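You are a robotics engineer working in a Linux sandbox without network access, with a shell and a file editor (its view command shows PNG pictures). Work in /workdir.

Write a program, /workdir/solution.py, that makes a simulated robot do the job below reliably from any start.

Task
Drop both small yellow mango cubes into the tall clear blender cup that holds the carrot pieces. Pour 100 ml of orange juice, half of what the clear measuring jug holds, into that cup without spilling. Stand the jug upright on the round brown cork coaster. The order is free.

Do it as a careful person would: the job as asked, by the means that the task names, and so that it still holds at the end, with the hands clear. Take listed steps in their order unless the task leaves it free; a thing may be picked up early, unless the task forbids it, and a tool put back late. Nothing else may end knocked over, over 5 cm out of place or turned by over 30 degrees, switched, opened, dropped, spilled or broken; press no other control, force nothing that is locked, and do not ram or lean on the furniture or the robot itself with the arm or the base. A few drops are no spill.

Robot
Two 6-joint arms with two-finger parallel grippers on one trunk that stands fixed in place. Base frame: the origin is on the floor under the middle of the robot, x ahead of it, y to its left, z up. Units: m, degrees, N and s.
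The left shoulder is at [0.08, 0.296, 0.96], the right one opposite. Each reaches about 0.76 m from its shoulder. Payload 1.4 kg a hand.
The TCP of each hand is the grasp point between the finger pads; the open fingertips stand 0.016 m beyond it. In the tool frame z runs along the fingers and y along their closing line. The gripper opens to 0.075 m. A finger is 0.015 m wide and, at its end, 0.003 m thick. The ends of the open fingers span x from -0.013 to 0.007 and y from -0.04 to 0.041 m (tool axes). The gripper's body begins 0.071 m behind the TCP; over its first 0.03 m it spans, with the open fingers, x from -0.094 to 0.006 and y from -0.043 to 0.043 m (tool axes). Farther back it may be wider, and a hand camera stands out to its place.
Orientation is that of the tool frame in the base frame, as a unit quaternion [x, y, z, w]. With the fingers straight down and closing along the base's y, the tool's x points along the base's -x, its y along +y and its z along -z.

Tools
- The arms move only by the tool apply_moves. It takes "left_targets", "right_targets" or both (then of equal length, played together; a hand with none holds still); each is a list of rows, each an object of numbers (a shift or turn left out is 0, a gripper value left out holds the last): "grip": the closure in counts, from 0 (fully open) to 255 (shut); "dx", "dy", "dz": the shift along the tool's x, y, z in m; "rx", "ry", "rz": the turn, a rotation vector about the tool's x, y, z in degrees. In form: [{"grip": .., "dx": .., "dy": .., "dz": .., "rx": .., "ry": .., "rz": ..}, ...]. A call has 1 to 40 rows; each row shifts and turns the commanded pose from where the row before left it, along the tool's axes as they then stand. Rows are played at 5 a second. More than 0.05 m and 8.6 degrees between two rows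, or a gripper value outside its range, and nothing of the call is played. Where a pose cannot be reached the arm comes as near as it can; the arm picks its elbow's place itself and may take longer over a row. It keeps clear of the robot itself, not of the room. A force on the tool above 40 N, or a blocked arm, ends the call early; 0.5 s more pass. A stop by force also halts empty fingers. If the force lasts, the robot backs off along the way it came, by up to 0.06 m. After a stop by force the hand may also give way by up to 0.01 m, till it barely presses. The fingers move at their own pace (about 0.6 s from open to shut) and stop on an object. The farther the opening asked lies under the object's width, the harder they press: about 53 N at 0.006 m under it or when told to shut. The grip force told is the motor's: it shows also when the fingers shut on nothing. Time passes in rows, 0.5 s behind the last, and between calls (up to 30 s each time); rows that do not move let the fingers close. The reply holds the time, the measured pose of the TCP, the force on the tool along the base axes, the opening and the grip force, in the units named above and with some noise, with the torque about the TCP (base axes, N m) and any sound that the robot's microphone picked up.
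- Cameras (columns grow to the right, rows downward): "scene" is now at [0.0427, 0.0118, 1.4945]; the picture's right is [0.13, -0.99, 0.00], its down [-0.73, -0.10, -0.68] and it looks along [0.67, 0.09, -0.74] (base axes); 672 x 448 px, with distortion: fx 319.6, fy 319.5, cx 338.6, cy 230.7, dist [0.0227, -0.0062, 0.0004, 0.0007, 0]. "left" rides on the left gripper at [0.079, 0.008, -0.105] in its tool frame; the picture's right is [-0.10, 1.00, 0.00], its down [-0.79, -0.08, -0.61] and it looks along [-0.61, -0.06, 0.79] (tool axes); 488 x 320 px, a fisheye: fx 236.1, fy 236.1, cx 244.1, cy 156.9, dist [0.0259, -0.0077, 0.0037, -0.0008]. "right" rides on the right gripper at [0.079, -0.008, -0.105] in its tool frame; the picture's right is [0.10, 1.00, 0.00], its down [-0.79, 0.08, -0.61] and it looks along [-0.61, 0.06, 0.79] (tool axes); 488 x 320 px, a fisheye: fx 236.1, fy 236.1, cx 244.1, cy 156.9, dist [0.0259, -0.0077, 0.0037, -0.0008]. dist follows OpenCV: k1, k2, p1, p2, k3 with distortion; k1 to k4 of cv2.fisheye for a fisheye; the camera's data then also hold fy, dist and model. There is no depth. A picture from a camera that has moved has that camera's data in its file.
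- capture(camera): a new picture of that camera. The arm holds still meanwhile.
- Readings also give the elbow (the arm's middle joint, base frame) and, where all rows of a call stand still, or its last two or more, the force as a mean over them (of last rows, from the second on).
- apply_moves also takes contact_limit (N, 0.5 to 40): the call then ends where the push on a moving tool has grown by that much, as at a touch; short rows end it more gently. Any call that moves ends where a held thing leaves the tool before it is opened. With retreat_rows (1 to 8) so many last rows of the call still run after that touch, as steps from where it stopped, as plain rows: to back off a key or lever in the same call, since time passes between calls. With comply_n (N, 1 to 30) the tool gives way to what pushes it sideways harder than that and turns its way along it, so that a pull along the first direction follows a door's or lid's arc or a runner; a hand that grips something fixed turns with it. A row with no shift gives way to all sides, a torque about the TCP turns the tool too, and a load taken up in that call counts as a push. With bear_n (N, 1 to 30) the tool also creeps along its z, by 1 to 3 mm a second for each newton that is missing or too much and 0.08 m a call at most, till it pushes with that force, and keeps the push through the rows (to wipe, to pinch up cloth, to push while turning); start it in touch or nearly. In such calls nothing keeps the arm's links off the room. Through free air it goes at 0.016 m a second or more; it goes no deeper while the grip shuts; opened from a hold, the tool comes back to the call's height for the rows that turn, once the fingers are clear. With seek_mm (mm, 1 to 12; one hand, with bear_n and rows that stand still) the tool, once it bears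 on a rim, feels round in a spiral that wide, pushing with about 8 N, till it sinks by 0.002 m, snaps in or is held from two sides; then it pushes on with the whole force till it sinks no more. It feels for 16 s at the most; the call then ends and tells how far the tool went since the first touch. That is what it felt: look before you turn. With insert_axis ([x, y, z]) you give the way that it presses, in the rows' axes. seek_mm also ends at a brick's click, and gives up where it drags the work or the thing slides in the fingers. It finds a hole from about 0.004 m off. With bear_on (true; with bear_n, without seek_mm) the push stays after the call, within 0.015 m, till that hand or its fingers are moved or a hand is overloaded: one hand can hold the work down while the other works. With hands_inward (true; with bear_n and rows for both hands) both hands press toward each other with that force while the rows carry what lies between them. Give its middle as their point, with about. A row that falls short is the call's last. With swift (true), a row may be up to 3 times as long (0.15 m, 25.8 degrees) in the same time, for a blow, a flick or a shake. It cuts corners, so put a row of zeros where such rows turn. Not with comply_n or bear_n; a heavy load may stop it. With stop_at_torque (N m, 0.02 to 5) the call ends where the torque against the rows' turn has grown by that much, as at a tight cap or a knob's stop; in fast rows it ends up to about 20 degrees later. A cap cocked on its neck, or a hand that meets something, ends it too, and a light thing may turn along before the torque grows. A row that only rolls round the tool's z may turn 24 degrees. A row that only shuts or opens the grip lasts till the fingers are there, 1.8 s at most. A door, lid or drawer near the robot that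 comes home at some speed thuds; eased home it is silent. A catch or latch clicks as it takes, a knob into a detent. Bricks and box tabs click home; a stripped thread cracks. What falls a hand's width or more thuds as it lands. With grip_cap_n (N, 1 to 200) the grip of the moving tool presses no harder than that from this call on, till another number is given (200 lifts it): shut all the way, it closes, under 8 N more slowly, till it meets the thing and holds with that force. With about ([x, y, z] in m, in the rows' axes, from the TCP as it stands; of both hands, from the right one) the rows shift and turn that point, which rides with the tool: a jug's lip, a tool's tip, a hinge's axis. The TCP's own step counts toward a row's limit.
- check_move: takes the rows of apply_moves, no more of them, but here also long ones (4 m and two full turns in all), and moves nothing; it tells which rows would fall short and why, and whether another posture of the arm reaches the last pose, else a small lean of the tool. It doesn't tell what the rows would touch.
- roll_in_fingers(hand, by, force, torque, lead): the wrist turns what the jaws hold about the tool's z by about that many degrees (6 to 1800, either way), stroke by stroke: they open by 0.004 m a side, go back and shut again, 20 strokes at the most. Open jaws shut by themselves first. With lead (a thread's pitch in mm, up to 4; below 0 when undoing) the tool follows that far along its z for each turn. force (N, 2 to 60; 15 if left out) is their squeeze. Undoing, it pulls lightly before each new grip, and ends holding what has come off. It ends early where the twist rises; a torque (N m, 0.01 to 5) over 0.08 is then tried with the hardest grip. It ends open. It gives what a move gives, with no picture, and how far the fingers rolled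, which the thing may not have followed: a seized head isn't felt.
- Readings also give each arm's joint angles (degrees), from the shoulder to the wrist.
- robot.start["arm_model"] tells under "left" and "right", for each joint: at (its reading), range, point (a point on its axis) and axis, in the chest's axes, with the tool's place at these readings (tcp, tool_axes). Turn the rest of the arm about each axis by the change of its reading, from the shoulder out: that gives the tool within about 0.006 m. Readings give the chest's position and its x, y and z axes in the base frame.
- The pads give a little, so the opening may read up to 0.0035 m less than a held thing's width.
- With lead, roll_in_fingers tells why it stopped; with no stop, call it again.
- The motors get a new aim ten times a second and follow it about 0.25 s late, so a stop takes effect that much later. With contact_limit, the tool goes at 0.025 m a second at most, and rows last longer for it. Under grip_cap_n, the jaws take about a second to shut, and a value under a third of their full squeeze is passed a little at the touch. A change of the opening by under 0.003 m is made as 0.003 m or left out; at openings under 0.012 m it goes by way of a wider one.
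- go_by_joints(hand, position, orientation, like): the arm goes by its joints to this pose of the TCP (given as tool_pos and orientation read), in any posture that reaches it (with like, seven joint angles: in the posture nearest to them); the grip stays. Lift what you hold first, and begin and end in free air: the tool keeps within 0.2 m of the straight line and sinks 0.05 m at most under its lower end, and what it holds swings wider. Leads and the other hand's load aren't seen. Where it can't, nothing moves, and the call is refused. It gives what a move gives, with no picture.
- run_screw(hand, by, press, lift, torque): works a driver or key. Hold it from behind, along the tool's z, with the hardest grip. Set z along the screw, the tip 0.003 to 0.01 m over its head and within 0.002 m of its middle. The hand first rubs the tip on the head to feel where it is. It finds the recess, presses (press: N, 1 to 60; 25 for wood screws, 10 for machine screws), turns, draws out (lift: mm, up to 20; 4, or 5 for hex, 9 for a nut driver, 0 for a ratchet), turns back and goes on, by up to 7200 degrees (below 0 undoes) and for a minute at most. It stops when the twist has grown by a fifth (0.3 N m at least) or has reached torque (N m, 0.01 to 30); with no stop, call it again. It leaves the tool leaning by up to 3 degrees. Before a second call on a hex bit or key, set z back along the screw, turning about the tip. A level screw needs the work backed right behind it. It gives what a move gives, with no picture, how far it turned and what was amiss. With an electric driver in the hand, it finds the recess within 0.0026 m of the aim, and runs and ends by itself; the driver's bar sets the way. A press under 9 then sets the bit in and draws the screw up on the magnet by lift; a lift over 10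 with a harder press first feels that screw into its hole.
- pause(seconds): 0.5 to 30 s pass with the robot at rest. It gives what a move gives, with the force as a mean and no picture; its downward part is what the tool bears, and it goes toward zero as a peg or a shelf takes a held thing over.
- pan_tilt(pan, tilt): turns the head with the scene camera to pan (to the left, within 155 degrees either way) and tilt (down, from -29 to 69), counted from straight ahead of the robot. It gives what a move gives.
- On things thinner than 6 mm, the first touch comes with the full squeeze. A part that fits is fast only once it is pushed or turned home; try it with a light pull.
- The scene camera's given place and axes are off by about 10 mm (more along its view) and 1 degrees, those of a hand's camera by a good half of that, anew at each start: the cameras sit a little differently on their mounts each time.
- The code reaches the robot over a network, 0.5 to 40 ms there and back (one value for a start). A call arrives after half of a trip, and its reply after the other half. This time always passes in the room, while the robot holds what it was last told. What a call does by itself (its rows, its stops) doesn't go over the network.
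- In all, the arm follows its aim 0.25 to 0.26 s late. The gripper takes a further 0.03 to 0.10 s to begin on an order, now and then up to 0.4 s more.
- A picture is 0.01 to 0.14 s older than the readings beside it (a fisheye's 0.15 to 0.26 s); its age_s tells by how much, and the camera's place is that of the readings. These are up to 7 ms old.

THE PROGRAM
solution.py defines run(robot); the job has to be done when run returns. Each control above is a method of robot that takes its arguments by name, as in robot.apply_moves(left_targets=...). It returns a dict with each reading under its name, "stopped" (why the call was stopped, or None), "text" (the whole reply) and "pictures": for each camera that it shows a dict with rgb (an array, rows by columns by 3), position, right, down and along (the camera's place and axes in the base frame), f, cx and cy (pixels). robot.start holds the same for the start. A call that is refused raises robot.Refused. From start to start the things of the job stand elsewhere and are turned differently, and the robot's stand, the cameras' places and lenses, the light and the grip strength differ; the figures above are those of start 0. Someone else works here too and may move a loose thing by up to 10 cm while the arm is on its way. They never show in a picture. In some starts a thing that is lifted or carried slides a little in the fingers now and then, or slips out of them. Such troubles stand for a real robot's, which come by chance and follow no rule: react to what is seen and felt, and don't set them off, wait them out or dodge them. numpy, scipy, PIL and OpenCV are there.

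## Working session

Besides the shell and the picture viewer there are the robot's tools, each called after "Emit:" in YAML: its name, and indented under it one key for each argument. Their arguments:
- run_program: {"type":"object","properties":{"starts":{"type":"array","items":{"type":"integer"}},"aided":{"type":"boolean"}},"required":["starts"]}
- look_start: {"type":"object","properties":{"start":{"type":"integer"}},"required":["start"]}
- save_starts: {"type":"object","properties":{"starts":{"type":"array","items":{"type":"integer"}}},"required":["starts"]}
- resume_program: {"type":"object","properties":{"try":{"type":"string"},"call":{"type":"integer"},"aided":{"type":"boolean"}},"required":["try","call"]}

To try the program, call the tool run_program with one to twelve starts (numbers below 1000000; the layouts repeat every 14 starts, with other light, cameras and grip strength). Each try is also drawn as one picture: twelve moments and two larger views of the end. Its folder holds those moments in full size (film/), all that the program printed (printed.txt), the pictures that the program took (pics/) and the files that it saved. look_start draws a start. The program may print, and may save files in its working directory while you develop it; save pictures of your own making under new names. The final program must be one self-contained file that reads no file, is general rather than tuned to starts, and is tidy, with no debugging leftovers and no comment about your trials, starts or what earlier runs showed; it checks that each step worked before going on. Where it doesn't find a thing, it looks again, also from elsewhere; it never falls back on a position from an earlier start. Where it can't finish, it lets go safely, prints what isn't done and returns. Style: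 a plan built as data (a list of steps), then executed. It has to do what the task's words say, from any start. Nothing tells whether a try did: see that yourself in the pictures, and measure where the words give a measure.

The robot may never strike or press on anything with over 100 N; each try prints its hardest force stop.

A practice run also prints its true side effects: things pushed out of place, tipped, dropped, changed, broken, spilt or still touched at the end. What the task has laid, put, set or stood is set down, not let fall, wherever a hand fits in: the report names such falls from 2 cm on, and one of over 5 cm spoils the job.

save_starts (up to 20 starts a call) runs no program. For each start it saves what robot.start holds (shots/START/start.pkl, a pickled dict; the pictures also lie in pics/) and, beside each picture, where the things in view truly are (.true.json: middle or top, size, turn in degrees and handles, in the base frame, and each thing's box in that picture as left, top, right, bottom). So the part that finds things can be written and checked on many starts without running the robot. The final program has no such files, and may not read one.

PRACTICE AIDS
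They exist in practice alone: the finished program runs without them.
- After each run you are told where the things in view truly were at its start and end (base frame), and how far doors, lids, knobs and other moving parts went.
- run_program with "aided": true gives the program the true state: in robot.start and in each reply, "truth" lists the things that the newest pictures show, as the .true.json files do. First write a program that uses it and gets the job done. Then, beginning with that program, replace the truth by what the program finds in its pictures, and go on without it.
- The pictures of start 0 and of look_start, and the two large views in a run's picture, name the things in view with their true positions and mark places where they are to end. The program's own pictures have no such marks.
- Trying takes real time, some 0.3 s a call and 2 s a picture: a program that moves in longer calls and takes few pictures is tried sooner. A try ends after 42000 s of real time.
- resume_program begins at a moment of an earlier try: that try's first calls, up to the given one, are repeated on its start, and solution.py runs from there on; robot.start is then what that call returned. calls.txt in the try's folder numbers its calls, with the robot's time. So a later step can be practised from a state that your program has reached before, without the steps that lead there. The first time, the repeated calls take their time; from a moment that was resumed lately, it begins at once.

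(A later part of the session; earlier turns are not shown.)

```bash
cd /workdir/dev; cat parts/40_arm.py parts/60_plan.py hooks.py e3.py nocubes.py lab.py ed.py
```

```text
# ---------------------------------------------------------------- the arms

HAND = np.array([[-.002, .02, .002, .012], [-.002, -.02, .002, .012], [-.017, .028, -.03, .024],
                 [-.017, -.028, -.03, .024], [-.02, .03, -.068, .03], [-.02, -.03, -.068, .03],
                 [-.068, .03, -.07, .03], [-.068, -.03, -.07, .03], [-.044, 0, -.115, .045],
                 [-.044, 0, -.166, .05], [-.1, 0, -.166, .04], [.035, 0, -.125, .015],
                 [.087, 0, -.115, .026]])       # balls (x, y, z, r) round fingers, wrist and, last, the camera
TIP = np.array([.006, 0, .016])     # the lowest point of the fingers when they point down and ahead
JUG_BALLS = np.array([[0, 0, .055, .055], [0, 0, .105, .064], [.088, 0, .05, .02], [.088, 0, .11, .02],
                      [-.058, 0, .135, .014]])
GIVE = np.radians([0, 2.2, 3.8, 17, 17, 15])    # how far each joint yields to the full jug, per metre of lever
ROOM, CLEAR = 4, .025                           # degrees kept from joint limits, metres kept from things


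class Arm:
    """One arm: takes poses in the map's frame and allows for how far it truly lies from its readings."""

    def __init__(self, job, side):
        self.job, self.side, self.kin = job, side, Kinematics(job.reading, side)
        self.sign = 1 if side == 'left' else -1
        self.command = self.goal = self.read()
        self.mount = self.told_mount = inv(self.command) @ View(job.reading['pictures'][side]).told
        self.bias = np.zeros(12)        # six joint offsets, then a shift and a turn of the tool
        self.doubt = np.diag(np.repeat([.035, .008, .012], [6, 3, 3]) ** 2)
        self.cube = None                # the tool pose at which it took the cube that it holds
        self.jug = None                 # the jug's pose in the tool frame while this hand has it
        self.load = 0.                  # the weight that it bears, in full jugs
        self.trim = np.zeros(6)         # what settling has added to the joints' aims
        self.home = pose(aim(-10 * self.sign, 56), [.24, .47 * self.sign, 1.11])

    def sense(self, name):
        return np.array(self.job.reading[f'{self.side}_{name}'])

    def read(self):
        return pose(Rotation.from_quat(self.sense('orientation')).as_matrix(), self.sense('tool_pos'))

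    def _effect(self, T):
        return np.c_[self.kin.jacobian(T), np.eye(6)]

    def where(self):
        T = self.read()
        return nudged(T, self._effect(T) @ self.bias)

    def as_read(self, T):
        return nudged(T, -self._effect(nudged(T, -self._effect(T) @ self.bias)) @ self.bias)

    def is_home(self):
        return norm(gap(self.where(), self.home)[:3]) < .04

    def snap(self):
        view = View(self.job.robot.capture(camera=self.side)['pictures'][self.side])
        view.read = view.told @ inv(self.told_mount)
        return view

    def place(self, view):
        """Give a picture of this hand its true pose, as far as the map shows it."""
        view.told = view.read @ self.mount
        view.T = nudged(view.read, self._effect(view.read) @ self.bias) @ self.mount
        return self.job.map.locate(view)

    def learn(self, view):
        """Update the bias from a located picture (a Kalman step)."""
        H = self._effect(view.read)
        P = self.doubt + np.diag(np.repeat([.007, .001, .002], [6, 3, 3]) ** 2)
        gain = P @ H.T @ inv(H @ P @ H.T + np.diag(np.repeat([.0003, .001], 3) ** 2))
        self.bias = self.bias + gain @ (gap(view.T @ inv(self.mount), view.read) - H @ self.bias)
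        self.doubt = P - gain @ H @ P

    def look(self):
        view = self.snap()
        if self.place(view):
            self.learn(view)
        return view

    def _send(self, rows, aims, **options):
        """Play rows that lead through these aims, and keep track of the command if they end early."""
        reply = self.job.reading = self.job.robot.apply_moves(**{f'{self.side}_targets': rows}, **options)
        short = re.search(r'row (\d+):.*?short by ([\d.]+) m and ([\d.]+)', reply['text'])
        self.command, now = aims[-1], self.read()
        if reply['stopped']:
            self.command = now
        elif short:
            T = aims[int(short[1]) - 1]
            self.command = pose((now if float(short[3]) else T)[:3, :3], (now if float(short[2]) else T)[:3, 3])
        else:
            return
        self.goal, self.trim = self.where(), np.zeros(6)
        raise Trouble(reply['stopped'] or f'the {self.side} arm fell short')

    def _aim_for(self, T):
        """The command that brings the tool to T, against the sag under its load."""
        T = self.as_read(T)
        q = self.kin.solve(T)[0] + self.trim
        if self.load:
            lever = T[:3, :3] @ put(self.jug, .045 * UP)
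            q = q + self.load * GIVE * (self.kin.jacobian(T).T @ np.r_[UP, np.cross(lever, UP)])
        q[2] = max(q[2], np.radians(9) - self.kin.crook)
        return self.kin.tool(np.clip(q, self.kin.low + .01, self.kin.high - .01))

    def follow(self, poses, step=.03, turn=7., rest=0):
        """Go through these poses in straight lines, easing in and out, by at most step and turn a row."""
        path = np.concatenate([line(A, B) for A, B in zip([self.goal] + list(poses), poses)])
        aims = [self.command] + [self._aim_for(T) for T in path]
        hops = np.array([gap(B, A) for A, B in zip(aims, aims[1:])])
        run = np.r_[0, np.cumsum(np.maximum(norm(hops[:, :3], axis=1) / step,
                                            np.degrees(norm(hops[:, 3:], axis=1)) / turn) + 1e-9)]
        count = int(run[-1]) + 3
        pace = np.minimum(np.minimum(np.arange(count), np.arange(count)[::-1]) + 1, 3)
        places = np.interp(np.cumsum(pace) / pace.sum() * run[-1], run, np.arange(len(run))) * (1 - 1e-9)
        aims = [nudged(aims[int(k)], hops[int(k)] * (k % 1)) for k in np.r_[places, [places[-1]] * rest]]
        steps = [gap(inv(A) @ B, np.eye(4)) for A, B in zip([self.command] + aims, aims)]
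        rows = [dict(zip(('dx', 'dy', 'dz', 'rx', 'ry', 'rz'), np.r_[d[:3], np.degrees(d[3:])].tolist())) for d in steps]
        for i in range(0, len(rows), 40):
            self._send(rows[i:i + 40], aims[i:i + 40])
        self.goal = path[-1]

    def settle(self, T, within=.0018):
        """Go to T, and push on against the joints' friction and sag until the tool is there."""
        most = .024 + .04 * self.load
        self.follow([T], .01, 3)
        for _ in range(3):
            off = gap(self.as_read(T), self.read())
            if norm(off[:3]) < within and norm(off[3:]) < 7 * within:
                break
            lag = self.kin.solve(self.as_read(T))[0] - self.kin.solve(self.read())[0]
            self.trim = np.clip(self.trim + .9 * lag, -most, most)
            self.follow([T], .01, 3)

    def grip(self, opening, force=200):
        if not opening or abs(self.sense('opening') - opening) > .004:
            with suppress(Trouble):
                self._send([{'grip': round(255 * (1 - opening / .075))}, {'dz': 0.}], [self.command] * 2, grip_cap_n=force)
        if opening and self.sense('opening') < opening - .006:
            raise Trouble(f'the {self.side} fingers did not open')
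        return float(self.sense('opening'))

    def balls(self, T, jug=None):
        """Balls round the hand, what it holds and the forearm, at tool poses: their middles and radii."""
        own = HAND if jug is None else np.r_[HAND, np.c_[put(jug, JUG_BALLS[:, :3]), JUG_BALLS[:, 3]]]
        middles = own[:, :3] @ np.swapaxes(T[..., :3, :3], -1, -2) + T[..., None, :3, 3]
        return np.concatenate([middles, self.kin.forearm(self.kin.solve(T)[0])], -2), np.r_[own[:, 3], [.05] * 4]

    def room(self, T):
        """The degrees left to the nearest joint limit at tool poses."""
        T = np.array(T)
        T[..., :3, 3] -= self.bias[6:9]
        T[..., :3, :3] = rot(-self.bias[9:]) @ T[..., :3, :3]
        return self.kin.solve(T, self.bias[:6])[1]

    def stand_off(self, T, away, high):
        """A pose so far behind and above T, with the fingers raised as far as the arm's reach demands."""
        ahead = bearing(T[:3, 2])
        poses = np.array([pose(spin(toward(ahead - 90), up) @ T[:3, :3], T[:3, 3] + high * UP - away * toward(ahead))
                          for up in range(30)])
        return poses[np.minimum(self.room(poses), ROOM + 1).argmax()]

    def clearance(self, T, jug=None):
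        other = self.job.other(self)
        balls = self.balls(T, jug)
        return np.minimum(self.job.clearance(*balls), balls_apart(*balls, *other.balls(other.where(), other.jug)))

    def route(self, goal):
        """The poses of a short clear way to the goal (A* over a lattice); a held jug stays upright."""
        nodes = [self.goal, goal]
        for T, back, rise in itertools.product(nodes[:2], (0, .05, .12), (0, .04, .1)):
            nodes.append(shifted(T, rise * UP - back * toward(bearing(T[:3, 2]))))
        for swing, far, z in itertools.product(range(-75, 76, 15), (.28, .38, .48, .56), (1.02, 1.07, 1.125, 1.18)):
            turns = [aim(swing, 20), aim(swing, 45)] if self.jug is None else \
                [spin(UP, swing + off - bearing(goal[:3, 2])) @ goal[:3, :3] for off in (-30, 0, 30)]
            nodes += [pose(R, at(self.kin.base + far * toward(swing), z)) for R in turns]
        nodes = np.array(nodes)
        room, clear = self.room(nodes), self.clearance(nodes, self.jug)

        def allowed(poses):
            """Near the two ends, as little leeway will do as they have themselves."""
            away = norm(poses[:, None, :3, 3] - nodes[:2, :3, 3], axis=-1)
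            need = np.minimum(CLEAR, (clear[:2] - .004 + .2 * away).min(1))
            return (self.room(poses) > min(ROOM, *room[:2] - 1)) & (self.clearance(poses, self.jug) > need)

        def length(a, b):
            d = gap(nodes[a], nodes[b])
            return norm(d[:3]) + .1 * norm(d[3:]) + .03

        usable, done, queue = np.flatnonzero(allowed(nodes)), set(), [(0, 0, [0])]
        while queue:
            _, spent, way = heapq.heappop(queue)
            if way[-1] in done or len(way) > 1 and not allowed(line(nodes[way[-2]], nodes[way[-1]])).all():
                continue
            if way[-1] == 1:
                return nodes[way[1:]]
            done.add(way[-1])
            for i in set(usable) - done:
                cost = spent + length(way[-1], i)
                heapq.heappush(queue, (cost + (i != 1) * length(i, 1), cost, way + [i]))
        raise Trouble(f'the {self.side} arm has no clear way')

    def travel(self, goal):
        self.trim = np.zeros(6)
        self.follow(self.route(goal), *((.03, 7) if self.jug is None else (.018, 5)))

    def carry(self, jug):
        self.travel(jug @ inv(self.jug))


def balls_apart(middles, radii, others, their_radii):
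    """The least gap between each set of balls and one other set."""
    return (norm(middles[..., None, :] - others, axis=-1) - radii[:, None] - their_radii).min((-1, -2))


# ---------------------------------------------------------------- the plan

Step = namedtuple('Step', 'words act done tries')
PLAN = [
    Step('find where the cameras and hands truly are', Job.calibrate, Job.calibrated, 2),
    Step('drop both mango cubes into the blender cup', Job.drop_cube, Job.cubes_are_in, 10),
    Step(f'pour {POUR_ML} ml of juice into the blender cup', Job.pour, Job.juice_is_poured, 6),
    Step('stand the jug on the coaster', Job.put_jug_away, Job.jug_is_on_coaster, 7),
    Step('draw the hands clear', Job.park, Job.parked, 2),
]


def run(robot):
    job = Job(robot)
    mishaps = Trouble, robot.Refused, ValueError, IndexError, cv2.error

    def works(step):
        try:
            step.act(job)
            return step.done(job)
        except mishaps as mishap:
            print(f'Trying to {step.words}: {mishap}.')
        with suppress(*mishaps):
            job.regroup()
        return False

    for step in PLAN:
        can_begin = job.calibrated() or step is PLAN[0]
        if not (can_begin and any(works(step) for _ in range(step.tries))):
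            print(f'Not done: {step.words}.')
            with suppress(*mishaps):
                job.let_go()
    print(f'Cubes dropped: {job.dropped}. Juice poured, as seen in the jug: {job.poured:.0f} ml.')

# ---- development hooks
import pickle, traceback
OUT, SEEN, CALLS = [], [], []
np.set_printoptions(precision=1, suppress=True, linewidth=200)
U6 = np.array([1e3] * 3 + [57.3] * 3)
def say(*a): OUT.append(' '.join(f'{x:.4g}' if isinstance(x, (float, np.floating)) else str(x) for x in a))
def things(r, name): return [o for o in r.get('truth') or [] if o['name'] == name]
class Spy:
    def __init__(s, robot): s._r = robot; s.start = robot.start; s.Refused = robot.Refused; s.n = 0; s.last = robot.start
    def __getattr__(s, name):
        def call(**kw):
            r = getattr(s._r, name)(**kw); s.n += 1; s.last = r
            CALLS.append(dict({k: v for k, v in r.items() if k != 'pictures'}, n=s.n, name=name, kw=kw, at=[f.name for f in traceback.extract_stack() if f.name not in ('g', 'call', 'run')][-5:]))
            if r['stopped'] or 'out of reach' in r['text'] or 'sound' in r['text'] or 'heard' in r['text']:
                say('  #%d' % s.n, r['stopped'], [l for l in r['text'].split('\n') if 'reach' in l or 'sound' in l or 'heard' in l])
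            return r
        return call
_vi = View.__init__
def _view(self, p):
    _vi(self, p); self.raw = p; self.call = SPY.n; self.truth = SPY.last.get('truth'); self.tag = ''; SEEN.append(self)
View.__init__ = _view
def dev(fn):
    def run(robot):
        global SPY
        SPY = Spy(robot)
        try: fn(SPY)
        except Exception: say(traceback.format_exc()); print(OUT[-1][-600:])
        pickle.dump([{k: x for k, x in v.__dict__.items() if k not in ('rgb', 'stone', 'hidden', 'warm', 'tint')} for v in SEEN], open('views.pkl', 'wb'))
        pickle.dump(CALLS, open('calls.pkl', 'wb'))
        open('out.txt', 'w').write('\n'.join(OUT) + '\n')
    return run

def trace(owner, name, fmt):
    f = owner[name] if isinstance(owner, dict) else getattr(owner, name)
    def g(*a, **k):
        r = f(*a, **k)
        try: t = fmt(r, *a, **k)
        except Exception as e: t = ['fmt', repr(e)]
        if t is not None: say('#%d' % SPY.n, name, *t)
        return r
    if isinstance(owner, dict): owner[name] = g
    else: setattr(owner, name, g)
def tj():
    j = things(SPY.last, 'measuring jug')
    return j and 'TRUE %s %s %s' % (np.array(j[0]['centre']) * 1e3, j[0]['yaw'], j[0]['tilt']) or ''
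def inhand(jug):
    G = inv(jug); az = bearing(G[:3, 3]); side = 1 if wrap(az - bearing(G[:3, 2])) > 0 else -1
    return 'az %.1f side %d' % (az, side), gap(pose(spin(UP, -az), [0, 0, 0]) @ G, rim_grasp(0, side)) * U6
def tagged(v, **k): v.__dict__.update(k); return ''
G_ = globals()
trace(Arm, 'place', lambda r, a, v: (tagged(v, mount=a.mount, side=a.side, jug=None if a.job.holder() is None else a.job.holder().where() @ a.job.holder().jug, cup=a.job.cup) or None) if r and norm(gap(v.T @ inv(a.mount), nudged(v.read, a._effect(v.read) @ a.bias))[:3]) < .006 or a.job.counter is None else [tagged(v, mount=a.mount, side=a.side, jug=None if a.job.holder() is None else a.job.holder().where() @ a.job.holder().jug, cup=a.job.cup), a.side, r and len(v.ties[0]), gap(v.T @ inv(a.mount), nudged(v.read, a._effect(v.read) @ a.bias)) * U6 if r else ''])
trace(Arm, 'grip', lambda r, a, o, f=200: [a.side, o, f, '->', r, a.sense('finger_force'), gap(a.where(), a.goal) * U6] if o == 0 and f != 10 or a.jug is not None else None)
trace(Job, 'calibrate', lambda r, j: [gap(j.map.view.T, j.map.view.told) * U6] + [gap(a.where(), a.read()) * U6 for a in j.arms])
trace(Job, 'survey', lambda r, j: [tagged(r, tag='survey', counter=j.counter), 'cup', j.cup * 1e3, 'juice', j.juice * 1e3, 'coaster', j.coaster is not None and j.coaster * 1e3, 'cubes', *[p[:2] * 1e3 for p in j.loose_cubes(r)]])
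trace(Job, 'check_cup', lambda r, j, vs: [tagged(vs[0], tag='cup'), r, j.cup * 1e3, [round(float(fit_cup([v], j.cup)[1]), 2) for v in [SEEN[-1]] + vs], (fit_cup(vs[:1], j.cup)[0] - j.cup) * 1e3])
def tc(p):
    o = min(things(SPY.last, 'mango piece'), key=lambda o: norm(p - o['centre']), default=None)
    return o and 'TRUE %s %s %s' % (np.array(o['centre']) * 1e3, o['yaw'] % 180, o['tilt']) or ''
trace(Job, 'cube_grasp', lambda r, j, b, *a, **k: [r[0].side, 'heading %.0f pitch %.0f' % (bearing(r[1][:3, 2]), np.degrees(np.arcsin(-r[1][2, 2]))), 'tip z %.1f' % (put(r[1], TIP)[2] * 1e3)])
trace(G_, 'fit_block', lambda r, *a: [tagged(SEEN[-1], tag='cube', block=r[0]), r[0][:3, 3] * 1e3, 'yaw %.0f tilt %.0f miss %.2f' % (bearing(r[0][:3, 0]) % 180, tilt_of(r[0]), r[1] * 1e3), tc(r[0][:3, 3])])
trace(G_, 'find_handle', lambda r, vs, p, *a: [tagged(vs[-1], tag='inspect', juice=p), len(vs), '%.0f lead %.2f' % r, p * 1e3, '%.1f ml' % juice_ml(p[2]), tj()])
trace(G_, 'find_rim', lambda r, v, g, p, s: [tagged(v, tag='held', guess=g, found=r[0], grip=p, spread=s), '%.2f' % r[1], *inhand(inv(v.T @ inv(v.mount)) @ r[0]), put(r[0], [.0185, 0, .0725]) * 1e3, 'yaw %.0f tilt %.1f' % (bearing(r[0][:3, 0]), tilt_of(r[0])), tj()])
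trace(G_, 'measure_tipped_juice', lambda r, v, j, ml: [tagged(v, tag='wedge', jug=j, ml=r[0], off=r[1]), '%.1f ml' % r[0], r[1] * 1e3, '%.2f tilt %.1f' % (r[2], tilt_of(j)), 'lip', (put(j, LIP) - at(v.cup, 1.09)) * 1e3, tj()[-3:]])
trace(Job, 'plan_lifts', lambda r, j, *a: [r[0].side, inhand(inv(r[1]))[0], 'pours', r[2], r[3][:3, 3] * 1e3, '%.0f' % bearing(r[3][:3, 0])])
trace(Job, 'stand_jug', lambda r, j, a, s: [s[:3, 3] * 1e3, 't', j.reading['clock']])
_tr = Trouble.__init__
def _t(self, *a): say('#%d' % SPY.n, 'TROUBLE', *a); _tr(self, *a)
Trouble.__init__ = _t
_rg = Job.regroup
def _loud(f):
    def g(*a):
        try: return f(*a)
        except Trouble: raise
        except Exception: say(traceback.format_exc()); raise
    return g
PLAN[:] = [s._replace(act=_loud(s.act), done=_loud(s.done)) for s in PLAN]
Job.regroup = _loud(Job.regroup)
run = dev(run)
del PLAN[1]
import glob,pickle,json,time,sys
for f in sorted(glob.glob('/workdir/dev/parts/*.py')): exec(compile(open(f).read(),f,'exec'))
from common import tile,save,start,truth,thing
from vis import zoom
np.set_printoptions(precision=1,suppress=True,linewidth=170)
U6=np.array([1e3]*3+[57.3]*3)
def views(run):
    out=[]
    for d in pickle.load(open(glob.glob(f'/workdir/runs/{run}/views.pkl')[-1],'rb')):
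        v=View(d['raw']);v.__dict__.update(d);out.append(v)
    return out
def show(v,k=1):
    im=np.clip(v.rgb,0,255).astype(np.uint8);im=np.ascontiguousarray(im[::-1,::-1] if v.fisheye else cv2.resize(im,(480,320),interpolation=cv2.INTER_AREA))
    if k!=1: im=cv2.resize(im,None,fx=k,fy=k,interpolation=cv2.INTER_AREA)
    cv2.putText(im,f'{v.call} {v.tag}',(3,12),0,.4,(0,255,0));return im
def calls(run): return pickle.load(open(glob.glob(f'/workdir/runs/{run}/calls.pkl')[-1],'rb'))
BOX=np.array(list(itertools.product((-1,1),repeat=3)))
def edges(B): return np.concatenate([np.linspace(B[i],B[j],8) for i in range(8) for j in range(i) if bin(i^j).count('1')==1])
def commands(run,s,side):
    st=start(s);k=Kinematics(st,side);T=pose(Rotation.from_quat(st[side+'_orientation']).as_matrix(),st[side+'_tool_pos']);out=[]
    for c in calls(run):
        rows=c['kw'].get(side+'_targets')
        if rows:
            Q=[]
            for r in rows:
                d=np.array([r.get(n,0) for n in ('dx','dy','dz','rx','ry','rz')]);T=T@pose(rot(np.radians(d[3:])),d[:3]);Q.append(k.solve(T)[0])
            M=pose(Rotation.from_quat(c[side+'_orientation']).as_matrix(),c[side+'_tool_pos'])
            out.append((c,np.degrees(Q),np.degrees(k.solve(M)[0]),T,M))
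    return out
def sub(p,a,b):
    import glob; p=glob.glob('/workdir/dev/parts/'+p+'*')[0] if p[0].isdigit() else p
    s=open(p).read(); assert a in s,(p,a); open(p,'w').write(s.replace(a,b))
def between(p,a,b,new):
    import glob; p=glob.glob('/workdir/dev/parts/'+p+'*')[0] if p[0].isdigit() else p
    s=open(p).read(); i=s.index(a); j=s.index(b,i+1) if b else len(s); open(p,'w').write(s[:i]+new+s[j:])
```

```bash
cd /workdir/dev; sed -n 1,330p parts/50_job.py
```

```text
# ---------------------------------------------------------------- ways to hold and tip the jug

def rim_grasp(azimuth, side):
    """The tool's pose in the jug's frame, pinching the wall so far round from the handle (side 1: jug on the right)."""
    return pose(spin(toward(azimuth + 90), 2.2) @ aim(azimuth - 82 * side, 30), .0575 * toward(azimuth) + .133 * UP)


def tipped_jug(cup, way, tilt):
    """The jug's pose, tipped toward a heading; its lip comes over the cup as its wall clears the cup's rim."""
    R = spin(toward(way + 90), tilt) @ spin(UP, way + 180)
    back, high = (np.interp(tilt, [0, 30, 50, 64], v) for v in ([.08, .048, .016, .012], [.02, .042, .034, .02]))
    return pose(R, at(cup, TABLE + CUP_H + high) - back * toward(way) - R @ LIP)


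def standing(place, yaw, z=TABLE):
    return pose(spin(UP, yaw), at(place, z))


def tilt_of(jug):
    return np.degrees(np.arccos(min(jug[2, 2], 1)))


def weight(ml):
    """The weight of the jug with this much juice, in full jugs."""
    return .38 + .62 * ml / 200


def brim_tilt(ml):
    """The tilt at which this much juice just reaches the lip."""
    return 71.4 - (ml - 100) / ML_PER_DEGREE


GRASPS = [(azimuth * way, side) for azimuth in (27, 36, 45, 65, 85, 105, 125) for way in (1, -1) for side in (1, -1)]
TILTS = 0, 15, 30, 42, 54, 66, 78
ML_PER_DEGREE = 11.8
HOVER = .035 * UP


# ---------------------------------------------------------------- the job

class Job:
    def __init__(self, robot):
        self.robot, self.reading = robot, robot.start
        self.arms = [Arm(self, 'left'), Arm(self, 'right')]
        self.map = self.counter = self.clutter = None
        self.cup = self.coaster = self.juice = self.handle = None
        self.floor = np.full(GRID.shape[:2], TABLE)
        self.foot = TABLE       # the height that the jug stands at
        self.dropped = 0        # cubes let go over the cup
        self.tried = []         # places at which a cube was sought
        self.poured = 0.        # ml
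        self.way = None         # the heading that the jug is tipped toward, while it is

    def other(self, arm):
        return self.arms[arm is self.arms[0]]

    def holder(self):
        return next((arm for arm in self.arms if arm.jug is not None), None)

    def clearance(self, middles, radii, with_jug=True, with_clutter=True):
        """The least gap from each set of balls to the counter, the trunk, the cup and the standing jug."""
        posts = [((0, 0), .11, 1.6)]
        if self.cup is not None:
            posts.append((self.cup, CUP_R + .002, TABLE + CUP_H))
        if with_jug and self.juice is not None and self.holder() is None:
            place, top = self.juice[:2], self.foot + JUG_H
            if self.handle is None:
                posts.append((place, .108, top))
            else:
                posts += [(place + out * toward(self.handle)[:2], r, top) for out, r in ((0, .061), (.085, .025), (-.05, .02))]
        floor = self.floor[cell(middles)] if with_clutter else TABLE
        least = np.where(middles[..., 0] > .2, middles[..., 2] - floor, 1)
        for place, r, top in posts:
            out, over = norm(middles[..., :2] - place, axis=-1) - r, middles[..., 2] - top
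            least = np.minimum(least, np.where((out > 0) & (over > 0), np.hypot(out, over), np.maximum(out, over)))
        return (least - radii).min(-1)

    # ------------------------------------------------------------ looking

    def calibrate(self):
        """Draw both arms back, make the map, and find where the cameras and hands truly are."""
        shots = []
        for arm in self.arms:
            y, views = arm.goal[1, 3], [arm.snap()]
            arm.follow([pose(aim(0, 78), [min(arm.goal[0, 3], .27), y, 1.04]),
                        pose(aim(-15 * arm.sign, 62), [.25, .33 * arm.sign, 1.09])])
            views.append(arm.snap())
            arm.follow([arm.home])
            views.append(arm.snap())
            arm.mount = find_mount(views, arm.told_mount, float(arm.sense('opening')))
            shots += [(arm, view) for view in views]
        self.robot.pan_tilt(pan=0, tilt=48)
        self.map = Map(View(self.robot.capture(camera='scene')['pictures']['scene']))
        shots = [(arm, view) for arm, view in shots if arm.place(view)]
        if len({arm.side for arm, _ in shots}) < 2:
            raise Trouble("a hand camera's pictures don't match the counter")
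        self.map.level([view for _, view in shots])
        for arm, view in shots:
            arm.learn(view)
            arm.goal = arm.where()
        flat = np.concatenate([hit(self.map.view.T, view.ties[1]) for _, view in shots])
        hull = cv2.convexHull(np.stack(cell(flat)[::-1], -1).astype(np.int32))
        self.counter = cv2.fillConvexPoly(np.zeros(GRID.shape[:2], np.uint8), hull, 1) > 0

    def calibrated(self):
        return self.counter is not None

    def overview(self):
        view = View(self.robot.capture(camera='scene')['pictures']['scene'])
        view.T = view.told @ inv(self.map.view.told) @ self.map.view.T
        if norm(gap(view.told, self.map.view.told)) > .002:
            self.map.locate(view)
        return view

    def viewpoints(self):
        """Pictures of the counter: from the head, and then, for as long as more are asked for, from elsewhere."""
        yield self.overview()
        for arm in self.arms:
            if arm.jug is None:
                yield arm.look()
                with suppress(Trouble):
                    arm.travel(pose(aim(-25 * arm.sign, 52), [.34, .26 * arm.sign, 1.14]))
                    view = arm.look()
                    arm.travel(arm.home)
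                    yield view
        for pan in 25, -25:
            self.robot.pan_tilt(pan=pan, tilt=50)
            view = self.overview()
            self.robot.pan_tilt(pan=0, tilt=48)
            yield view

    def seek(self, name, finder, first=None):
        for view in itertools.chain([first] if first else [], self.viewpoints()):
            found = finder(view)
            if found is not None:
                return found
        raise Trouble(f'{name} is not to be seen')

    def park(self, but=None):
        for arm in self.arms:
            if arm is not but and arm.jug is None and not arm.is_home():
                arm.travel(arm.home)

    def parked(self):
        return all(arm.is_home() for arm in self.arms)

    def survey(self):
        """With the hands drawn back, find the cup, the jug, the coaster, and what else lies about."""
        self.park()
        view = self.overview()
        self.cup = self.seek('the blender cup', find_cup, view)
        juice, eye = self.seek('the jug', lambda v: with_eye(find_discs(v)[0], v), view)
        coaster = find_discs(view)[1]
        if coaster is not None and norm(coaster - juice[:2]) > .03:
            self.coaster = coaster
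        elif self.coaster is not None and norm(self.coaster - juice[:2]) > .1:
            self.coaster = None
        on_coaster = self.coaster is not None and norm(self.coaster - juice[:2]) < .045
        self.foot = TABLE + COASTER_H * on_coaster
        juice[:2] += (eye - juice)[:2] * (self.foot - TABLE) / (eye[2] - TABLE)
        if self.juice is None or norm(juice[:2] - self.juice[:2]) > .01:
            self.handle = None
        self.juice = juice
        things = ndimage.binary_opening(view.plan(np.abs(view.warm)) > .25, np.ones((5, 5)))
        things &= norm(GRID[..., :2] - 1.03 * juice[:2], axis=-1) > .085
        if self.coaster is not None:
            things &= norm(GRID[..., :2] - self.coaster, axis=-1) > .063
        self.clutter = CELL * ndimage.distance_transform_edt(~things)
        self.floor = np.where(self.clutter < .055, TABLE + .05, TABLE)
        return view

    def check_coaster(self):
        """Bring the coaster's place up to date, though the jug may hide part of it; True if it has hardly moved."""
        known = self.coaster

        def coaster_in(view):
            if known is not None:
                place, seen = fit_coaster([view], known, (3, 2.5))
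                if seen > .3 and norm(place - known) < .005:
                    return known
            return find_discs(view)[1]

        self.coaster = self.seek('the coaster', coaster_in)
        return known is not None and norm(self.coaster - known) < .005

    def check_cup(self, views):
        """Bring the cup's place up to date from these hand pictures and the head's; True if it has hardly moved."""
        views, known = [self.overview()] + views, self.cup
        fresh = find_cup(views[0])
        for guess in [known] if fresh is None else [fresh, known]:
            good = [v for v in views if fit_cup([v], guess, (14, 6, 3))[1] > .2]
            if good:
                self.cup = fit_cup(good, guess, (14, 6, 3, 2.5))[0]
                return norm(self.cup - known) < .012
        raise Trouble('the blender cup is no longer where it was')

    # ------------------------------------------------------------ the mango cubes

    def loose_cubes(self, view):
        """The cubes that a picture shows outside the cup and the juice, the least tried first."""
        hulls = [cv2.convexHull(view.pixels(X).astype(np.float32))
                 for X in (CUP_POINTS + at(self.cup, TABLE), standing_juice(self.juice, self.foot))]
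        cubes = [(sum(norm(p - q) < .004 for q in self.tried), p) for p in find_cubes(view)
                 if all(cv2.pointPolygonTest(hull, view.pixels(p).tolist(), False) < 0 for hull in hulls)]
        return [p for tries, p in sorted(cubes, key=lambda item: item[0]) if tries < (3 if self.dropped < 2 else 1)]

    def over_cup(self, arm, high):
        """The steepest tool pose that an arm can hold this high over the cup's mouth, or None."""
        heading = bearing(self.cup - arm.kin.base[:2])
        for pitch, off in itertools.product(range(45, -15, -5), (0, 20, -20)):
            low, top = (pose(aim(heading + off, pitch), at(self.cup, TABLE + CUP_H + z)) for z in (.025, .055))
            if arm.room([low, top]).min() > ROOM and arm.clearance(top) > .02:
                return shifted(low, (high - .025) * UP)
        return None

    def cube_grasp(self, block, arms, aligned=True):
        """The arm and tool pose that pinch a piece most steeply, most clearly and most squarely on its faces."""
        middle, options = block[:3, 3], []
        tip = at(middle, max(put(block, BLOCK)[:, 2].min() - ROUNDING, TABLE) + .005)
        headings, pitches = np.array(list(itertools.product(range(-100, 101, 5), range(32, 63, 2)))).T
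        tools = np.array([pose(R, tip + at(.002 * R[:, 2], 0) - R @ TIP) for R in map(aim, headings, pitches)])
        askew = np.degrees(np.arccos(np.minimum(np.abs(tools[:, :3, 1] @ block[:3, :3]), 1)))
        askew = (askew * [1.5, 1, 1] + [14, 0, 8]).min(1)       # the ends of the ridge hold better than its slopes
        for arm in arms:
            if self.over_cup(arm, .03) is None:
                continue
            room, (middles, radii) = arm.room(tools), arm.balls(tools)
            camera = middles[:, len(HAND) - 1]
            over = camera[:, 2] - np.where(self.clutter[cell(camera)] > .022, TABLE, BOARD) - .024
            clear = self.clearance(np.maximum(middles, [-9, -9, TABLE + .09]), radii, with_clutter=False)
            merit = .6 * pitches + 800 * np.minimum(clear, .025) + 1000 * np.minimum(over, .015) + np.minimum(room, 12)
            merit -= .1 * np.abs(headings - bearing(middle - arm.kin.base)) + aligned * (.5 * askew + .04 * askew ** 2)
            merit[(room < ROOM) | (clear < .005) | (over < 0)] = -np.inf
            if np.isfinite(merit.max()):
                options.append((merit.max(), arm, tools[merit.argmax()]))
        if not options:
            raise Trouble('a mango cube lies out of reach')
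        return max(options, key=lambda option: option[0])[1:]

    def pick_cube(self, cube, eye):
        """Take the cube that was seen from eye at about this place."""
        block, planes = pose(np.eye(3), cube), np.zeros((0, 4))
        self.tried.append(cube)

        def look(within):
            nonlocal block, planes
            sight = sight_cube(arm.look(), block[:3, 3], within)
            if sight is not None:
                planes = np.r_[planes, sight]
                block, miss = fit_block(planes, eye, cube)
            if sight is None or miss > .0016 or not TABLE < block[2, 3] < TABLE + .08:
                raise Trouble('the mango cube is not where it seemed to be')

        arm, grasp = self.cube_grasp(block, self.arms, aligned=False)
        arm.grip(.056)
        arm.travel(arm.stand_off(grasp, .045, .085))
        look(.04)
        arm, grasp = self.cube_grasp(block, self.arms)
        hold = grasp[:3, 3] - block[:3, 3]
        self.park(but=arm)
        arm.grip(.056)
        arm.travel(arm.stand_off(grasp, .01, .045))
        arm.settle(arm.stand_off(grasp, .003, .022), .004)
        look(.01)
        grasp = pose(grasp[:3, :3], block[:3, 3] + hold)
        arm.settle(grasp)
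        width = arm.grip(0, 3)
        arm.follow([arm.stand_off(grasp, .005, .03), arm.stand_off(grasp, .015, .05)], .012)
        if not .009 < width < .035 or arm.sense('opening') < .009:
            raise Trouble('the fingers did not get the mango cube')
        arm.cube = grasp

    def drop_cube(self):
        view = self.survey()
        if all(arm.cube is None for arm in self.arms):
            self.pick_cube(*self.seek('a mango cube', lambda v: with_eye(next(iter(self.loose_cubes(v)), None), v), view))
        arm = next(arm for arm in self.arms if arm.cube is not None)
        above = self.over_cup(arm, .055)
        if above is None:
            self.put_cube_back(arm)
            raise Trouble(f'the blender cup is out of the {self.side} arm\'s reach')
        arm.travel(above)
        if not self.check_cup([arm.look()]):
            raise Trouble('the blender cup has moved')
        arm.settle(pose(above[:3, :3], at(self.cup, TABLE + CUP_H + .027)), .004)
        if arm.sense('opening') < .007:
            raise Trouble('the mango cube slipped out on the way')
        arm.grip(.05)
        arm.cube = None
        self.dropped += 1
        arm.follow([above], .015)

    def put_cube_back(self, arm):
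        arm.travel(arm.stand_off(arm.cube, .01, .045))
        arm.follow([shifted(arm.cube, .004 * UP)], .01)
        arm.grip(.056)
        arm.follow([arm.stand_off(arm.cube, .01, .05)], .015)
        arm.cube = None

    def cubes_are_in(self):
        return self.dropped >= 2 and not self.loose_cubes(self.survey())

    # ------------------------------------------------------------ choosing how to move the jug

    def ease(self, arm, grasp, jugs):
        """How easily an arm can take or leave the jug at these poses: 1 is well, under 0 not at all."""
        tools = np.array(jugs) @ grasp
        high = tools.copy()
        high[..., 2, 3] += .045
        room = np.minimum(arm.room(tools), arm.room(high))
        bent = np.degrees(np.abs(arm.kin.solve(tools)[0][..., 4]))
        clear = self.clearance(*arm.balls(tools), with_jug=False)
        return np.minimum.reduce([(room - ROOM) / 15, (clear - .012) / .03, (70 - bent) / 25, np.ones(room.shape)])

    def free_stands(self, places, z):
        """The jug's poses at these places that keep its handle off the cup."""
        jugs = np.array([standing(p, yaw, z) for p in places for yaw in range(0, 360, 10)])
        balls = JUG_BALLS[:, :3] @ np.swapaxes(jugs[:, :3, :3], 1, 2) + jugs[:, None, :3, 3]
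        off_cup = norm(balls[..., :2] - self.cup, axis=-1) - JUG_BALLS[:, 3] - CUP_R
        return jugs[(off_cup[:, 2] > .03) & (off_cup[:, 4] > .012) & (self.clutter[cell(balls[:, 2])] > .01)]

    def spare_stands(self):
        inland = CELL * ndimage.distance_transform_edt(np.pad(self.counter, 1))[1:-1, 1:-1]
        free = (inland > .08) & (self.clutter > .075) & (norm(GRID[..., :2] - self.cup, axis=-1) > .135)
        free &= (GRID[..., 0] < .65) & (np.abs(GRID[..., 1]) < .42)
        if self.coaster is not None:
            free &= norm(GRID[..., :2] - self.coaster, axis=-1) > .115
        return self.free_stands(GRID[::14, ::14][free[::14, ::14]], TABLE)

    def watch_pose(self, arm, grasp, way):
```

```bash
cd /workdir/dev; sed -n 331,700p parts/50_job.py
```

```text
        """Where the other hand best sees the juice from the side during the pour: a merit and the tool pose."""
        helper = self.other(arm)
        jugs = np.array([tipped_jug(self.cup, way, tilt) for tilt in TILTS])
        deep = put(jugs[-2], [-.04, 0, .01])
        side, far, off = np.array(list(itertools.product(range(-90, 91, 10), (.24, .3, .36), (-30, -15, 0, 15, 30)))).T
        eyes = at(deep, TABLE + CUP_H - .005) - far[:, None] * toward(side)
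        tools = np.array([pose(R, eye - R @ helper.mount[:3, 3]) for R, eye in zip((aim(a, 24) for a in side + off), eyes)])
        beside = np.abs(toward(side + 90)[:, :2] @ (self.cup - deep[:2]))
        merit = np.minimum(beside, .12) / .06 - 1 - 2 * (far - .24) - np.abs(off) / 150
        merit[(helper.room(tools) < ROOM + 4) | (self.clearance(*helper.balls(tools), with_jug=False) < .03)] = -1
        theirs, their_radii = arm.balls(jugs @ grasp, inv(grasp))
        for i in np.argsort(-merit):
            if merit[i] > 0 and balls_apart(theirs, their_radii, *helper.balls(tools[i])).min() > .04:
                return merit[i], tools[i]
        return -1, None

    def pour_way(self, arm, grasp):
        """The best heading to tip the jug toward: its ease, the heading, and the watching hand's pose."""
        ways = np.arange(-180, 180, 6)
        jugs = np.array([[tipped_jug(self.cup, way, tilt) for tilt in TILTS] for way in ways])
        ease = np.minimum((arm.room(jugs @ grasp).min(1) - ROOM - 4) / 15, 1)
        ease[self.clearance(*arm.balls(jugs @ grasp), with_jug=False).min(1) < .02] = -1
        best = -1, None, None
        for i in np.flatnonzero(ease > 0):
            merit, watch = self.watch_pose(arm, grasp, ways[i])
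            if min(merit, ease[i]) > best[0]:
                best = min(merit, ease[i]), ways[i], watch
        return best

    def plan_lifts(self, pour, held=None):
        """The fewest and easiest lifts that get the juice poured (if asked) and the jug onto the coaster.

        Returns the first of them: the arm, its grasp, whether it pours, and the poses that it may leave the jug in.
        """
        holds = [(arm, rim_grasp(*g), abs(g[0]) < 50) for arm in self.arms for g in GRASPS]
        if held:
            holds.append((held, inv(held.jug), False))
        spare, last = self.spare_stands(), self.free_stands([self.coaster], TABLE + COASTER_H)

        def price(ease):
            return np.where(ease > 0, .8 * (1 - ease) ** 2, np.inf)

        def prices(jugs):
            return np.array([price(self.ease(arm, grasp, jugs)) for arm, grasp, _ in holds])

        via = prices(spare) + 2 * np.maximum(.19 - norm(spare[:, :2, 3] - self.cup, axis=1), 0)
        leave, stands = np.c_[via, prices(last)], np.r_[spare, last]
        tipping = np.array([price(np.array(self.pour_way(arm, grasp)[0])) if pour and fit else np.inf
                            for arm, grasp, fit in holds])
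        after = np.r_[np.full(len(spare), np.inf), np.zeros(len(last))]     # the cost from each stand on, once poured
        before = np.full(len(stands), np.inf)
        for _ in range(3):
            emptied = (leave + after).min(1)
            filled = np.minimum((leave + before).min(1), tipping + emptied)
            after[:len(spare)] = (1 + via + emptied[:, None]).min(0)
            before[:len(spare)] = (1 + via + filled[:, None]).min(0)
        total = filled if pour else emptied
        if not held:
            total = total + prices([standing(self.juice, self.handle, self.foot)])[:, 0]
        i = len(holds) - 1 if held else total.argmin()
        if not np.isfinite(total[i]):
            raise Trouble('the jug cannot be brought to where it is needed')
        pours = pour and tipping[i] + emptied[i] <= filled[i]
        cost = leave[i] + (before if pour and not pours else after) + .3 * norm(stands[:, :2, 3] - self.juice[:2], axis=1)
        cost += .001 * np.degrees(np.abs(holds[i][0].kin.solve(stands @ holds[i][1])[0][:, 4]))
        return holds[i][0], holds[i][1], pours, stands[cost.argmin()]

    # ------------------------------------------------------------ handling the jug

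    def inspect_jug(self):
        """Look at the standing jug from nearby, till its place and the way its handle points are sure."""
        arm = min(self.arms, key=lambda a: norm(self.juice[:2] - a.kin.base[:2]))
        views = [self.overview()]
        arm.grip(0, 10)
        for round_by in 25, -25, 55, -55, 0:
            poses = np.array([pose(aim(heading, pitch), at(self.juice, z) - back * toward(heading))
                              for heading in [bearing(self.juice - arm.kin.base) + round_by]
                              for z in (1.09, 1.12) for back in (.11, .15) for pitch in (58, 52, 46, 40)])
            poses = poses[(arm.room(poses) > ROOM) & (arm.clearance(poses) > CLEAR)]
            if not len(poses):
                continue
            arm.travel(poses[0])
            views.append(arm.look())
            juice, seen = fit_juice(views, self.juice, self.foot)
            if seen < .4:
                raise Trouble('the jug is no longer where it was')
            handle, lead = find_handle(views, juice, self.foot)
            if len(views) > 2 and lead > .12:
                self.juice, self.handle = juice, handle
                return
        raise Trouble("the jug's handle is not to be made out")

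    def see_held_jug(self, arm):
        """Bring the jug's pose in the fingers up to date; returns how far its foot has moved in them."""
        view = arm.look()
        tool = view.T @ inv(arm.mount)
        for wider in 1, 2.5:
            jug, score = find_rim(view, tool @ arm.jug, tool[:3, 3], HELD * wider)
            if score > .7:
                break
        if score < .45:
            raise Trouble('the jug is not to be made out in the fingers')
        before, arm.jug = arm.jug, inv(tool) @ jug
        return norm(gap(arm.jug, before)[:3])

    def lift_jug(self, arm, grasp):
        jug = standing(self.juice, self.handle, self.foot)
        self.park(but=arm)
        arm.grip(.036)
        arm.travel(shifted(jug @ grasp, .05 * UP))
        arm.settle(shifted(jug @ grasp, .036 * UP), .004)
        found, score = find_rim(arm.look(), jug, put(jug, grasp[:3, 3]), STANDING)
        if score < .6 or norm(gap(found, jug)[:3]) > .01:
            raise Trouble('the jug is no longer where it was')
        jug = standing((found[:3, 3] + jug[:3, 3]) / 2, bearing(found[:3, 0] + jug[:3, 0]), self.foot)
        arm.settle(shifted(jug @ grasp, .03 * UP), .003)
        arm.settle(shifted(jug @ grasp, .008 * UP), .003)
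        arm.look()
        arm.settle(jug @ grasp)
        arm.grip(0, 15)
        if not .002 < arm.grip(0) < .012:
            raise Trouble("the fingers did not get the jug's wall")
        arm.jug, arm.load = inv(arm.where()) @ jug, weight(juice_ml(self.juice[2]))
        arm.follow([shifted(arm.goal, .035 * UP)], .01)
        self.see_held_jug(arm)

    def stand_jug(self, arm, stand):
        """Set down the jug that hangs over a stand, and let go."""
        self.see_held_jug(arm)
        for _ in range(3):
            arm.settle(shifted(stand, .014 * UP) @ inv(arm.jug))
            if self.see_held_jug(arm) < .005:
                break
        arm.settle(shifted(stand, .005 * UP) @ inv(arm.jug))
        down = shifted(stand, -.001 * UP) @ inv(arm.jug)
        with suppress(Trouble):
            arm.follow([down], .003)
        arm.load, arm.trim = 0., np.zeros(6)
        with suppress(Trouble):
            arm.follow([down], .006, 1.5)
        arm.grip(.036)
        arm.jug = None
        self.foot, self.handle, self.juice = stand[2, 3], bearing(stand[:3, 0]), at(stand[:3, 3], self.juice[2])
        arm.follow([shifted(down, .05 * UP)], .012)

    def take_jug(self, pour):
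        """Pick the jug up by a hold that serves for pouring, or for reaching the coaster; restand it as need be."""
        for _ in range(4):
            self.survey()
            if self.coaster is None:
                self.check_coaster()
            self.inspect_jug()
            arm, grasp, pours, stand = self.plan_lifts(pour)
            self.lift_jug(arm, grasp)
            if pours or not pour:
                return arm
            arm.carry(shifted(stand, HOVER))
            self.stand_jug(arm, stand)
        raise Trouble('no hold on the jug serves')

    def put_jug_away(self):
        """Take the jug to the coaster, or to a place on the counter from which the next lift gets it there."""
        arm = self.holder() or self.take_jug(False)
        for _ in range(3):
            stand = self.plan_lifts(False, arm)[3]
            arm.carry(shifted(stand, HOVER))
            if stand[2, 3] == TABLE or self.check_coaster():
                return self.stand_jug(arm, stand)
        raise Trouble('the coaster keeps moving')

    def jug_is_on_coaster(self):
        self.survey()
        return self.coaster is not None and norm(self.juice[:2] - self.coaster) < .016

    # ------------------------------------------------------------ pouring

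    def tip(self, arm, tilt, turn, rest=0):
        """Tip the jug on to this tilt, by at most turn degrees a row."""
        start = tilt_of(arm.goal @ arm.jug)
        tilts = np.linspace(start, tilt, int(abs(tilt - start) / 6) + 2)[1:]
        arm.follow([tipped_jug(self.cup, self.way, t) @ inv(arm.jug) for t in tilts], .012, turn, rest)

    def read_juice(self, arm, ml):
        """What the tipped jug holds, as the other hand's camera shows it; None if the jug isn't as expected."""
        ml, off, seen = measure_tipped_juice(self.other(arm).look(), arm.where() @ arm.jug, ml)
        if seen < .55 or norm(off) > .012:
            return None
        self.juice[2] = juice_level(ml)
        return ml

    def poise(self, arm):
        """Hold the jug tipped over the cup, just short of pouring; returns what it holds."""
        ml = juice_ml(self.juice[2])
        for _ in range(3):
            self.tip(arm, brim_tilt(ml) - 8, 2)
            self.see_held_jug(arm)
            arm.settle(tipped_jug(self.cup, self.way, brim_tilt(ml) - 6) @ inv(arm.jug), .0025)
            arm.follow([arm.goal], rest=4)
            seen = self.read_juice(arm, ml)
            if seen is not None:
                return seen
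        raise Trouble('the juice in the tipped jug is not to be made out')

    def pour(self):
        """Tip the jug on by ever smaller steps, till the juice in it has gone down by what is still owed."""
        arm = self.take_jug(True)
        helper = self.other(arm)
        _, way, watch = self.pour_way(arm, inv(arm.jug))
        if way is None:
            raise Trouble('the jug cannot be tipped over the cup from this hold')
        arm.carry(tipped_jug(self.cup, way, 0))
        helper.grip(0, 10)
        helper.travel(watch)
        self.see_held_jug(arm)
        if not self.check_cup([helper.look()]):
            raise Trouble('the blender cup has moved')
        self.way = way
        arm.settle(tipped_jug(self.cup, way, 0) @ inv(arm.jug), .004)
        self.tip(arm, 35, 2.5)
        self.see_held_jug(arm)
        arm.settle(tipped_jug(self.cup, way, 35) @ inv(arm.jug), .003)
        ml = self.poise(arm)
        full, tilt = ml + self.poured, brim_tilt(ml) - 2
        for _ in range(25):
            owed = POUR_ML - self.poured
            if owed < 3 or tilt > TILTS[-1]:
                break
            tilt += np.clip(.55 * owed / ML_PER_DEGREE, .25, 3)
            arm.load = weight(ml)
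            self.tip(arm, tilt, .3, 8)
            ml = self.read_juice(arm, ml - min(.3 * owed, 20))
            if ml is None:
                ml = self.poise(arm)
                tilt = brim_tilt(ml) - 2
            self.poured = full - ml
        self.poured = full - self.poise(arm)
        self.right_jug(arm)
        self.park()

    def right_jug(self, arm):
        if self.way is not None:
            self.tip(arm, 0, 3)
            self.way = None

    def juice_is_poured(self):
        return self.poured > POUR_ML - 12

    # ------------------------------------------------------------ after trouble

    def regroup(self):
        """Stand a held jug on the nearest free part of the counter, and get both hands clear."""
        for arm in self.arms:
            if arm.sense('opening') < (.002 if arm.cube is None else .007):
                arm.jug, arm.cube, arm.load = None, None, 0.
            if arm.jug is None and arm.cube is None and arm.clearance(arm.where()) < CLEAR:
                with suppress(Trouble):
                    arm.grip(max(arm.sense('opening'), .036))
                    arm.follow([arm.stand_off(arm.goal, 0, .05)], .012)
        arm = self.holder()
        if arm:
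            self.right_jug(arm)
            with suppress(Trouble):
                self.park()
            stands = self.spare_stands()
            ease = self.ease(arm, inv(arm.jug), stands)
            stand = stands[(np.minimum(ease, .6) - norm(stands[:, :2, 3] - self.juice[:2], axis=1)).argmax()]
            arm.carry(shifted(stand, HOVER))
            self.stand_jug(arm, stand)
        self.way = None
        self.park()

    def let_go(self):
        self.regroup()
        for arm in self.arms:
            if arm.cube is not None:
                self.put_cube_back(arm)
        self.park()
```

Emit:
run_program:
  starts: [2,10,0]
  aided: true

```text
start 2: the program ran to its end; ended at 291 s after 166 calls; force stops 0; side effects: none; picture: runs/008_start2/film.png
truly, at the start (base frame, m): mango piece middle [0.603, -0.109, 0.933], turned 162.0 degrees; blender cup middle [0.53, -0.001, 0.995], turned -90.0 degrees; mango piece middle [0.652, -0.312, 0.932], turned 12.0 degrees; measuring jug middle [0.511, 0.273, 0.972], turned 75.0 degrees; coaster middle [0.355, -0.218, 0.903], turned 92.0 degrees; top island utensil unit drawer middle [0.552, 0.33, 0.78], slid to 0.0 (shut 0.0, open 0.475); carrot piece middle [0.521, 0.004, 0.938], turned -39.0 degrees; carrot piece middle [0.548, 0.01, 0.964], turned 22.0 degrees; carrot piece middle [0.523, -0.007, 0.961], turned -5.0 degrees; carrot piece middle [0.523, -0.014, 0.985], turned 64.0 degrees; carrot piece middle [0.522, -0.001, 0.915], turned 5.0 degrees; carrot piece middle [0.544, 0.003, 0.914], turned 5.0 degrees; carrot piece middle [0.542, -0.016, 0.941], turned 12.0 degrees; mango middle [0.729, 0.352, 0.926], turned -21.0 degrees
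truly, at the end (base frame, m): mango piece middle [0.603, -0.109, 0.933], turned 163.0 degrees; blender cup middle [0.53, -0.001, 0.995], turned -90.0 degrees; mango piece middle [0.652, -0.312, 0.932], turned 12.0 degrees; measuring jug middle [0.362, -0.2, 0.978], turned 84.0 degrees; coaster middle [0.355, -0.218, 0.903], turned 92.0 degrees
truly, parts that move: top island utensil unit drawer slides from 0 (shut) to 475 (open) mm: 0 at the start, 0 to 0 on the way, 0 at the end; second island utensil unit drawer slides from 0 (shut) to 475 (open) mm: 0 at the start, 0 to 0 on the way, 0 at the end
Cubes dropped: 0. Juice poured, as seen in the jug: 96 ml.

start 10: the program ran to its end; ended at 229 s after 134 calls; force stops 0; side effects: none; picture: runs/008_start10/film.png
truly, at the start (base frame, m): mango piece middle [0.609, -0.257, 0.933], turned 88.0 degrees; blender cup middle [0.53, -0.001, 0.995], turned -90.0 degrees; mango piece middle [0.648, -0.314, 0.932], turned -28.0 degrees; measuring jug middle [0.463, 0.274, 0.972], turned -126.0 degrees; coaster middle [0.46, -0.232, 0.903], turned 105.0 degrees; top island utensil unit drawer middle [0.552, 0.33, 0.78], slid to 0.0 (shut 0.0, open 0.475); mango middle [0.729, 0.352, 0.926], turned -21.0 degrees
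truly, at the end (base frame, m): mango piece middle [0.609, -0.257, 0.933], turned 88.0 degrees; blender cup middle [0.53, -0.001, 0.995], turned -90.0 degrees; mango piece middle [0.648, -0.314, 0.932], turned -28.0 degrees; measuring jug middle [0.462, -0.219, 0.978], turned 79.0 degrees; coaster middle [0.46, -0.232, 0.903], turned 105.0 degrees
truly, parts that move: top island utensil unit drawer slides from 0 (shut) to 475 (open) mm: 0 at the start, 0 to 0 on the way, 0 at the end; second island utensil unit drawer slides from 0 (shut) to 475 (open) mm: 0 at the start, 0 to 0 on the way, 0 at the end
Cubes dropped: 0. Juice poured, as seen in the jug: 92 ml.

start 0: the program ran to its end; ended at 263 s after 149 calls; force stops 0; side effects: none; picture: runs/008_start0/film.png
truly, at the start (base frame, m): mango piece middle [0.627, -0.159, 0.933], turned 178.0 degrees; blender cup middle [0.53, -0.001, 0.995], turned -90.0 degrees; mango piece middle [0.593, -0.296, 0.932], turned 89.0 degrees; measuring jug middle [0.436, 0.229, 0.972], turned 75.0 degrees; coaster middle [0.411, -0.034, 0.903], turned 107.0 degrees; carrot piece middle [0.521, 0.004, 0.938], turned -39.0 degrees; carrot piece middle [0.523, -0.007, 0.961], turned -5.0 degrees; carrot piece middle [0.523, -0.014, 0.985], turned 64.0 degrees; carrot piece middle [0.548, 0.01, 0.964], turned 22.0 degrees; carrot piece middle [0.522, -0.001, 0.915], turned 5.0 degrees; carrot piece middle [0.544, 0.003, 0.914], turned 5.0 degrees; top island utensil unit drawer middle [0.552, 0.33, 0.78], slid to 0.0 (shut 0.0, open 0.475); carrot piece middle [0.542, -0.016, 0.941], turned 12.0 degrees
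truly, at the end (base frame, m): mango piece middle [0.627, -0.159, 0.933], turned 178.0 degrees; blender cup middle [0.53, -0.001, 0.995], turned -90.0 degrees; mango piece middle [0.593, -0.296, 0.932], turned 89.0 degrees; measuring jug middle [0.408, -0.02, 0.978], turned 94.0 degrees; coaster middle [0.411, -0.034, 0.903], turned 107.0 degrees
truly, parts that move: top island utensil unit drawer slides from 0 (shut) to 475 (open) mm: 0 at the start, 0 to 0 on the way, 0 at the end; second island utensil unit drawer slides from 0 (shut) to 475 (open) mm: 0 at the start, 0 to 0 on the way, 0 at the end
Trying to pour 100 ml of juice into the blender cup: the jug is no longer where it was.
Trying to pour 100 ml of juice into the blender cup: the jug is no longer where it was.
Cubes dropped: 0. Juice poured, as seen in the jug: 101 ml.
```

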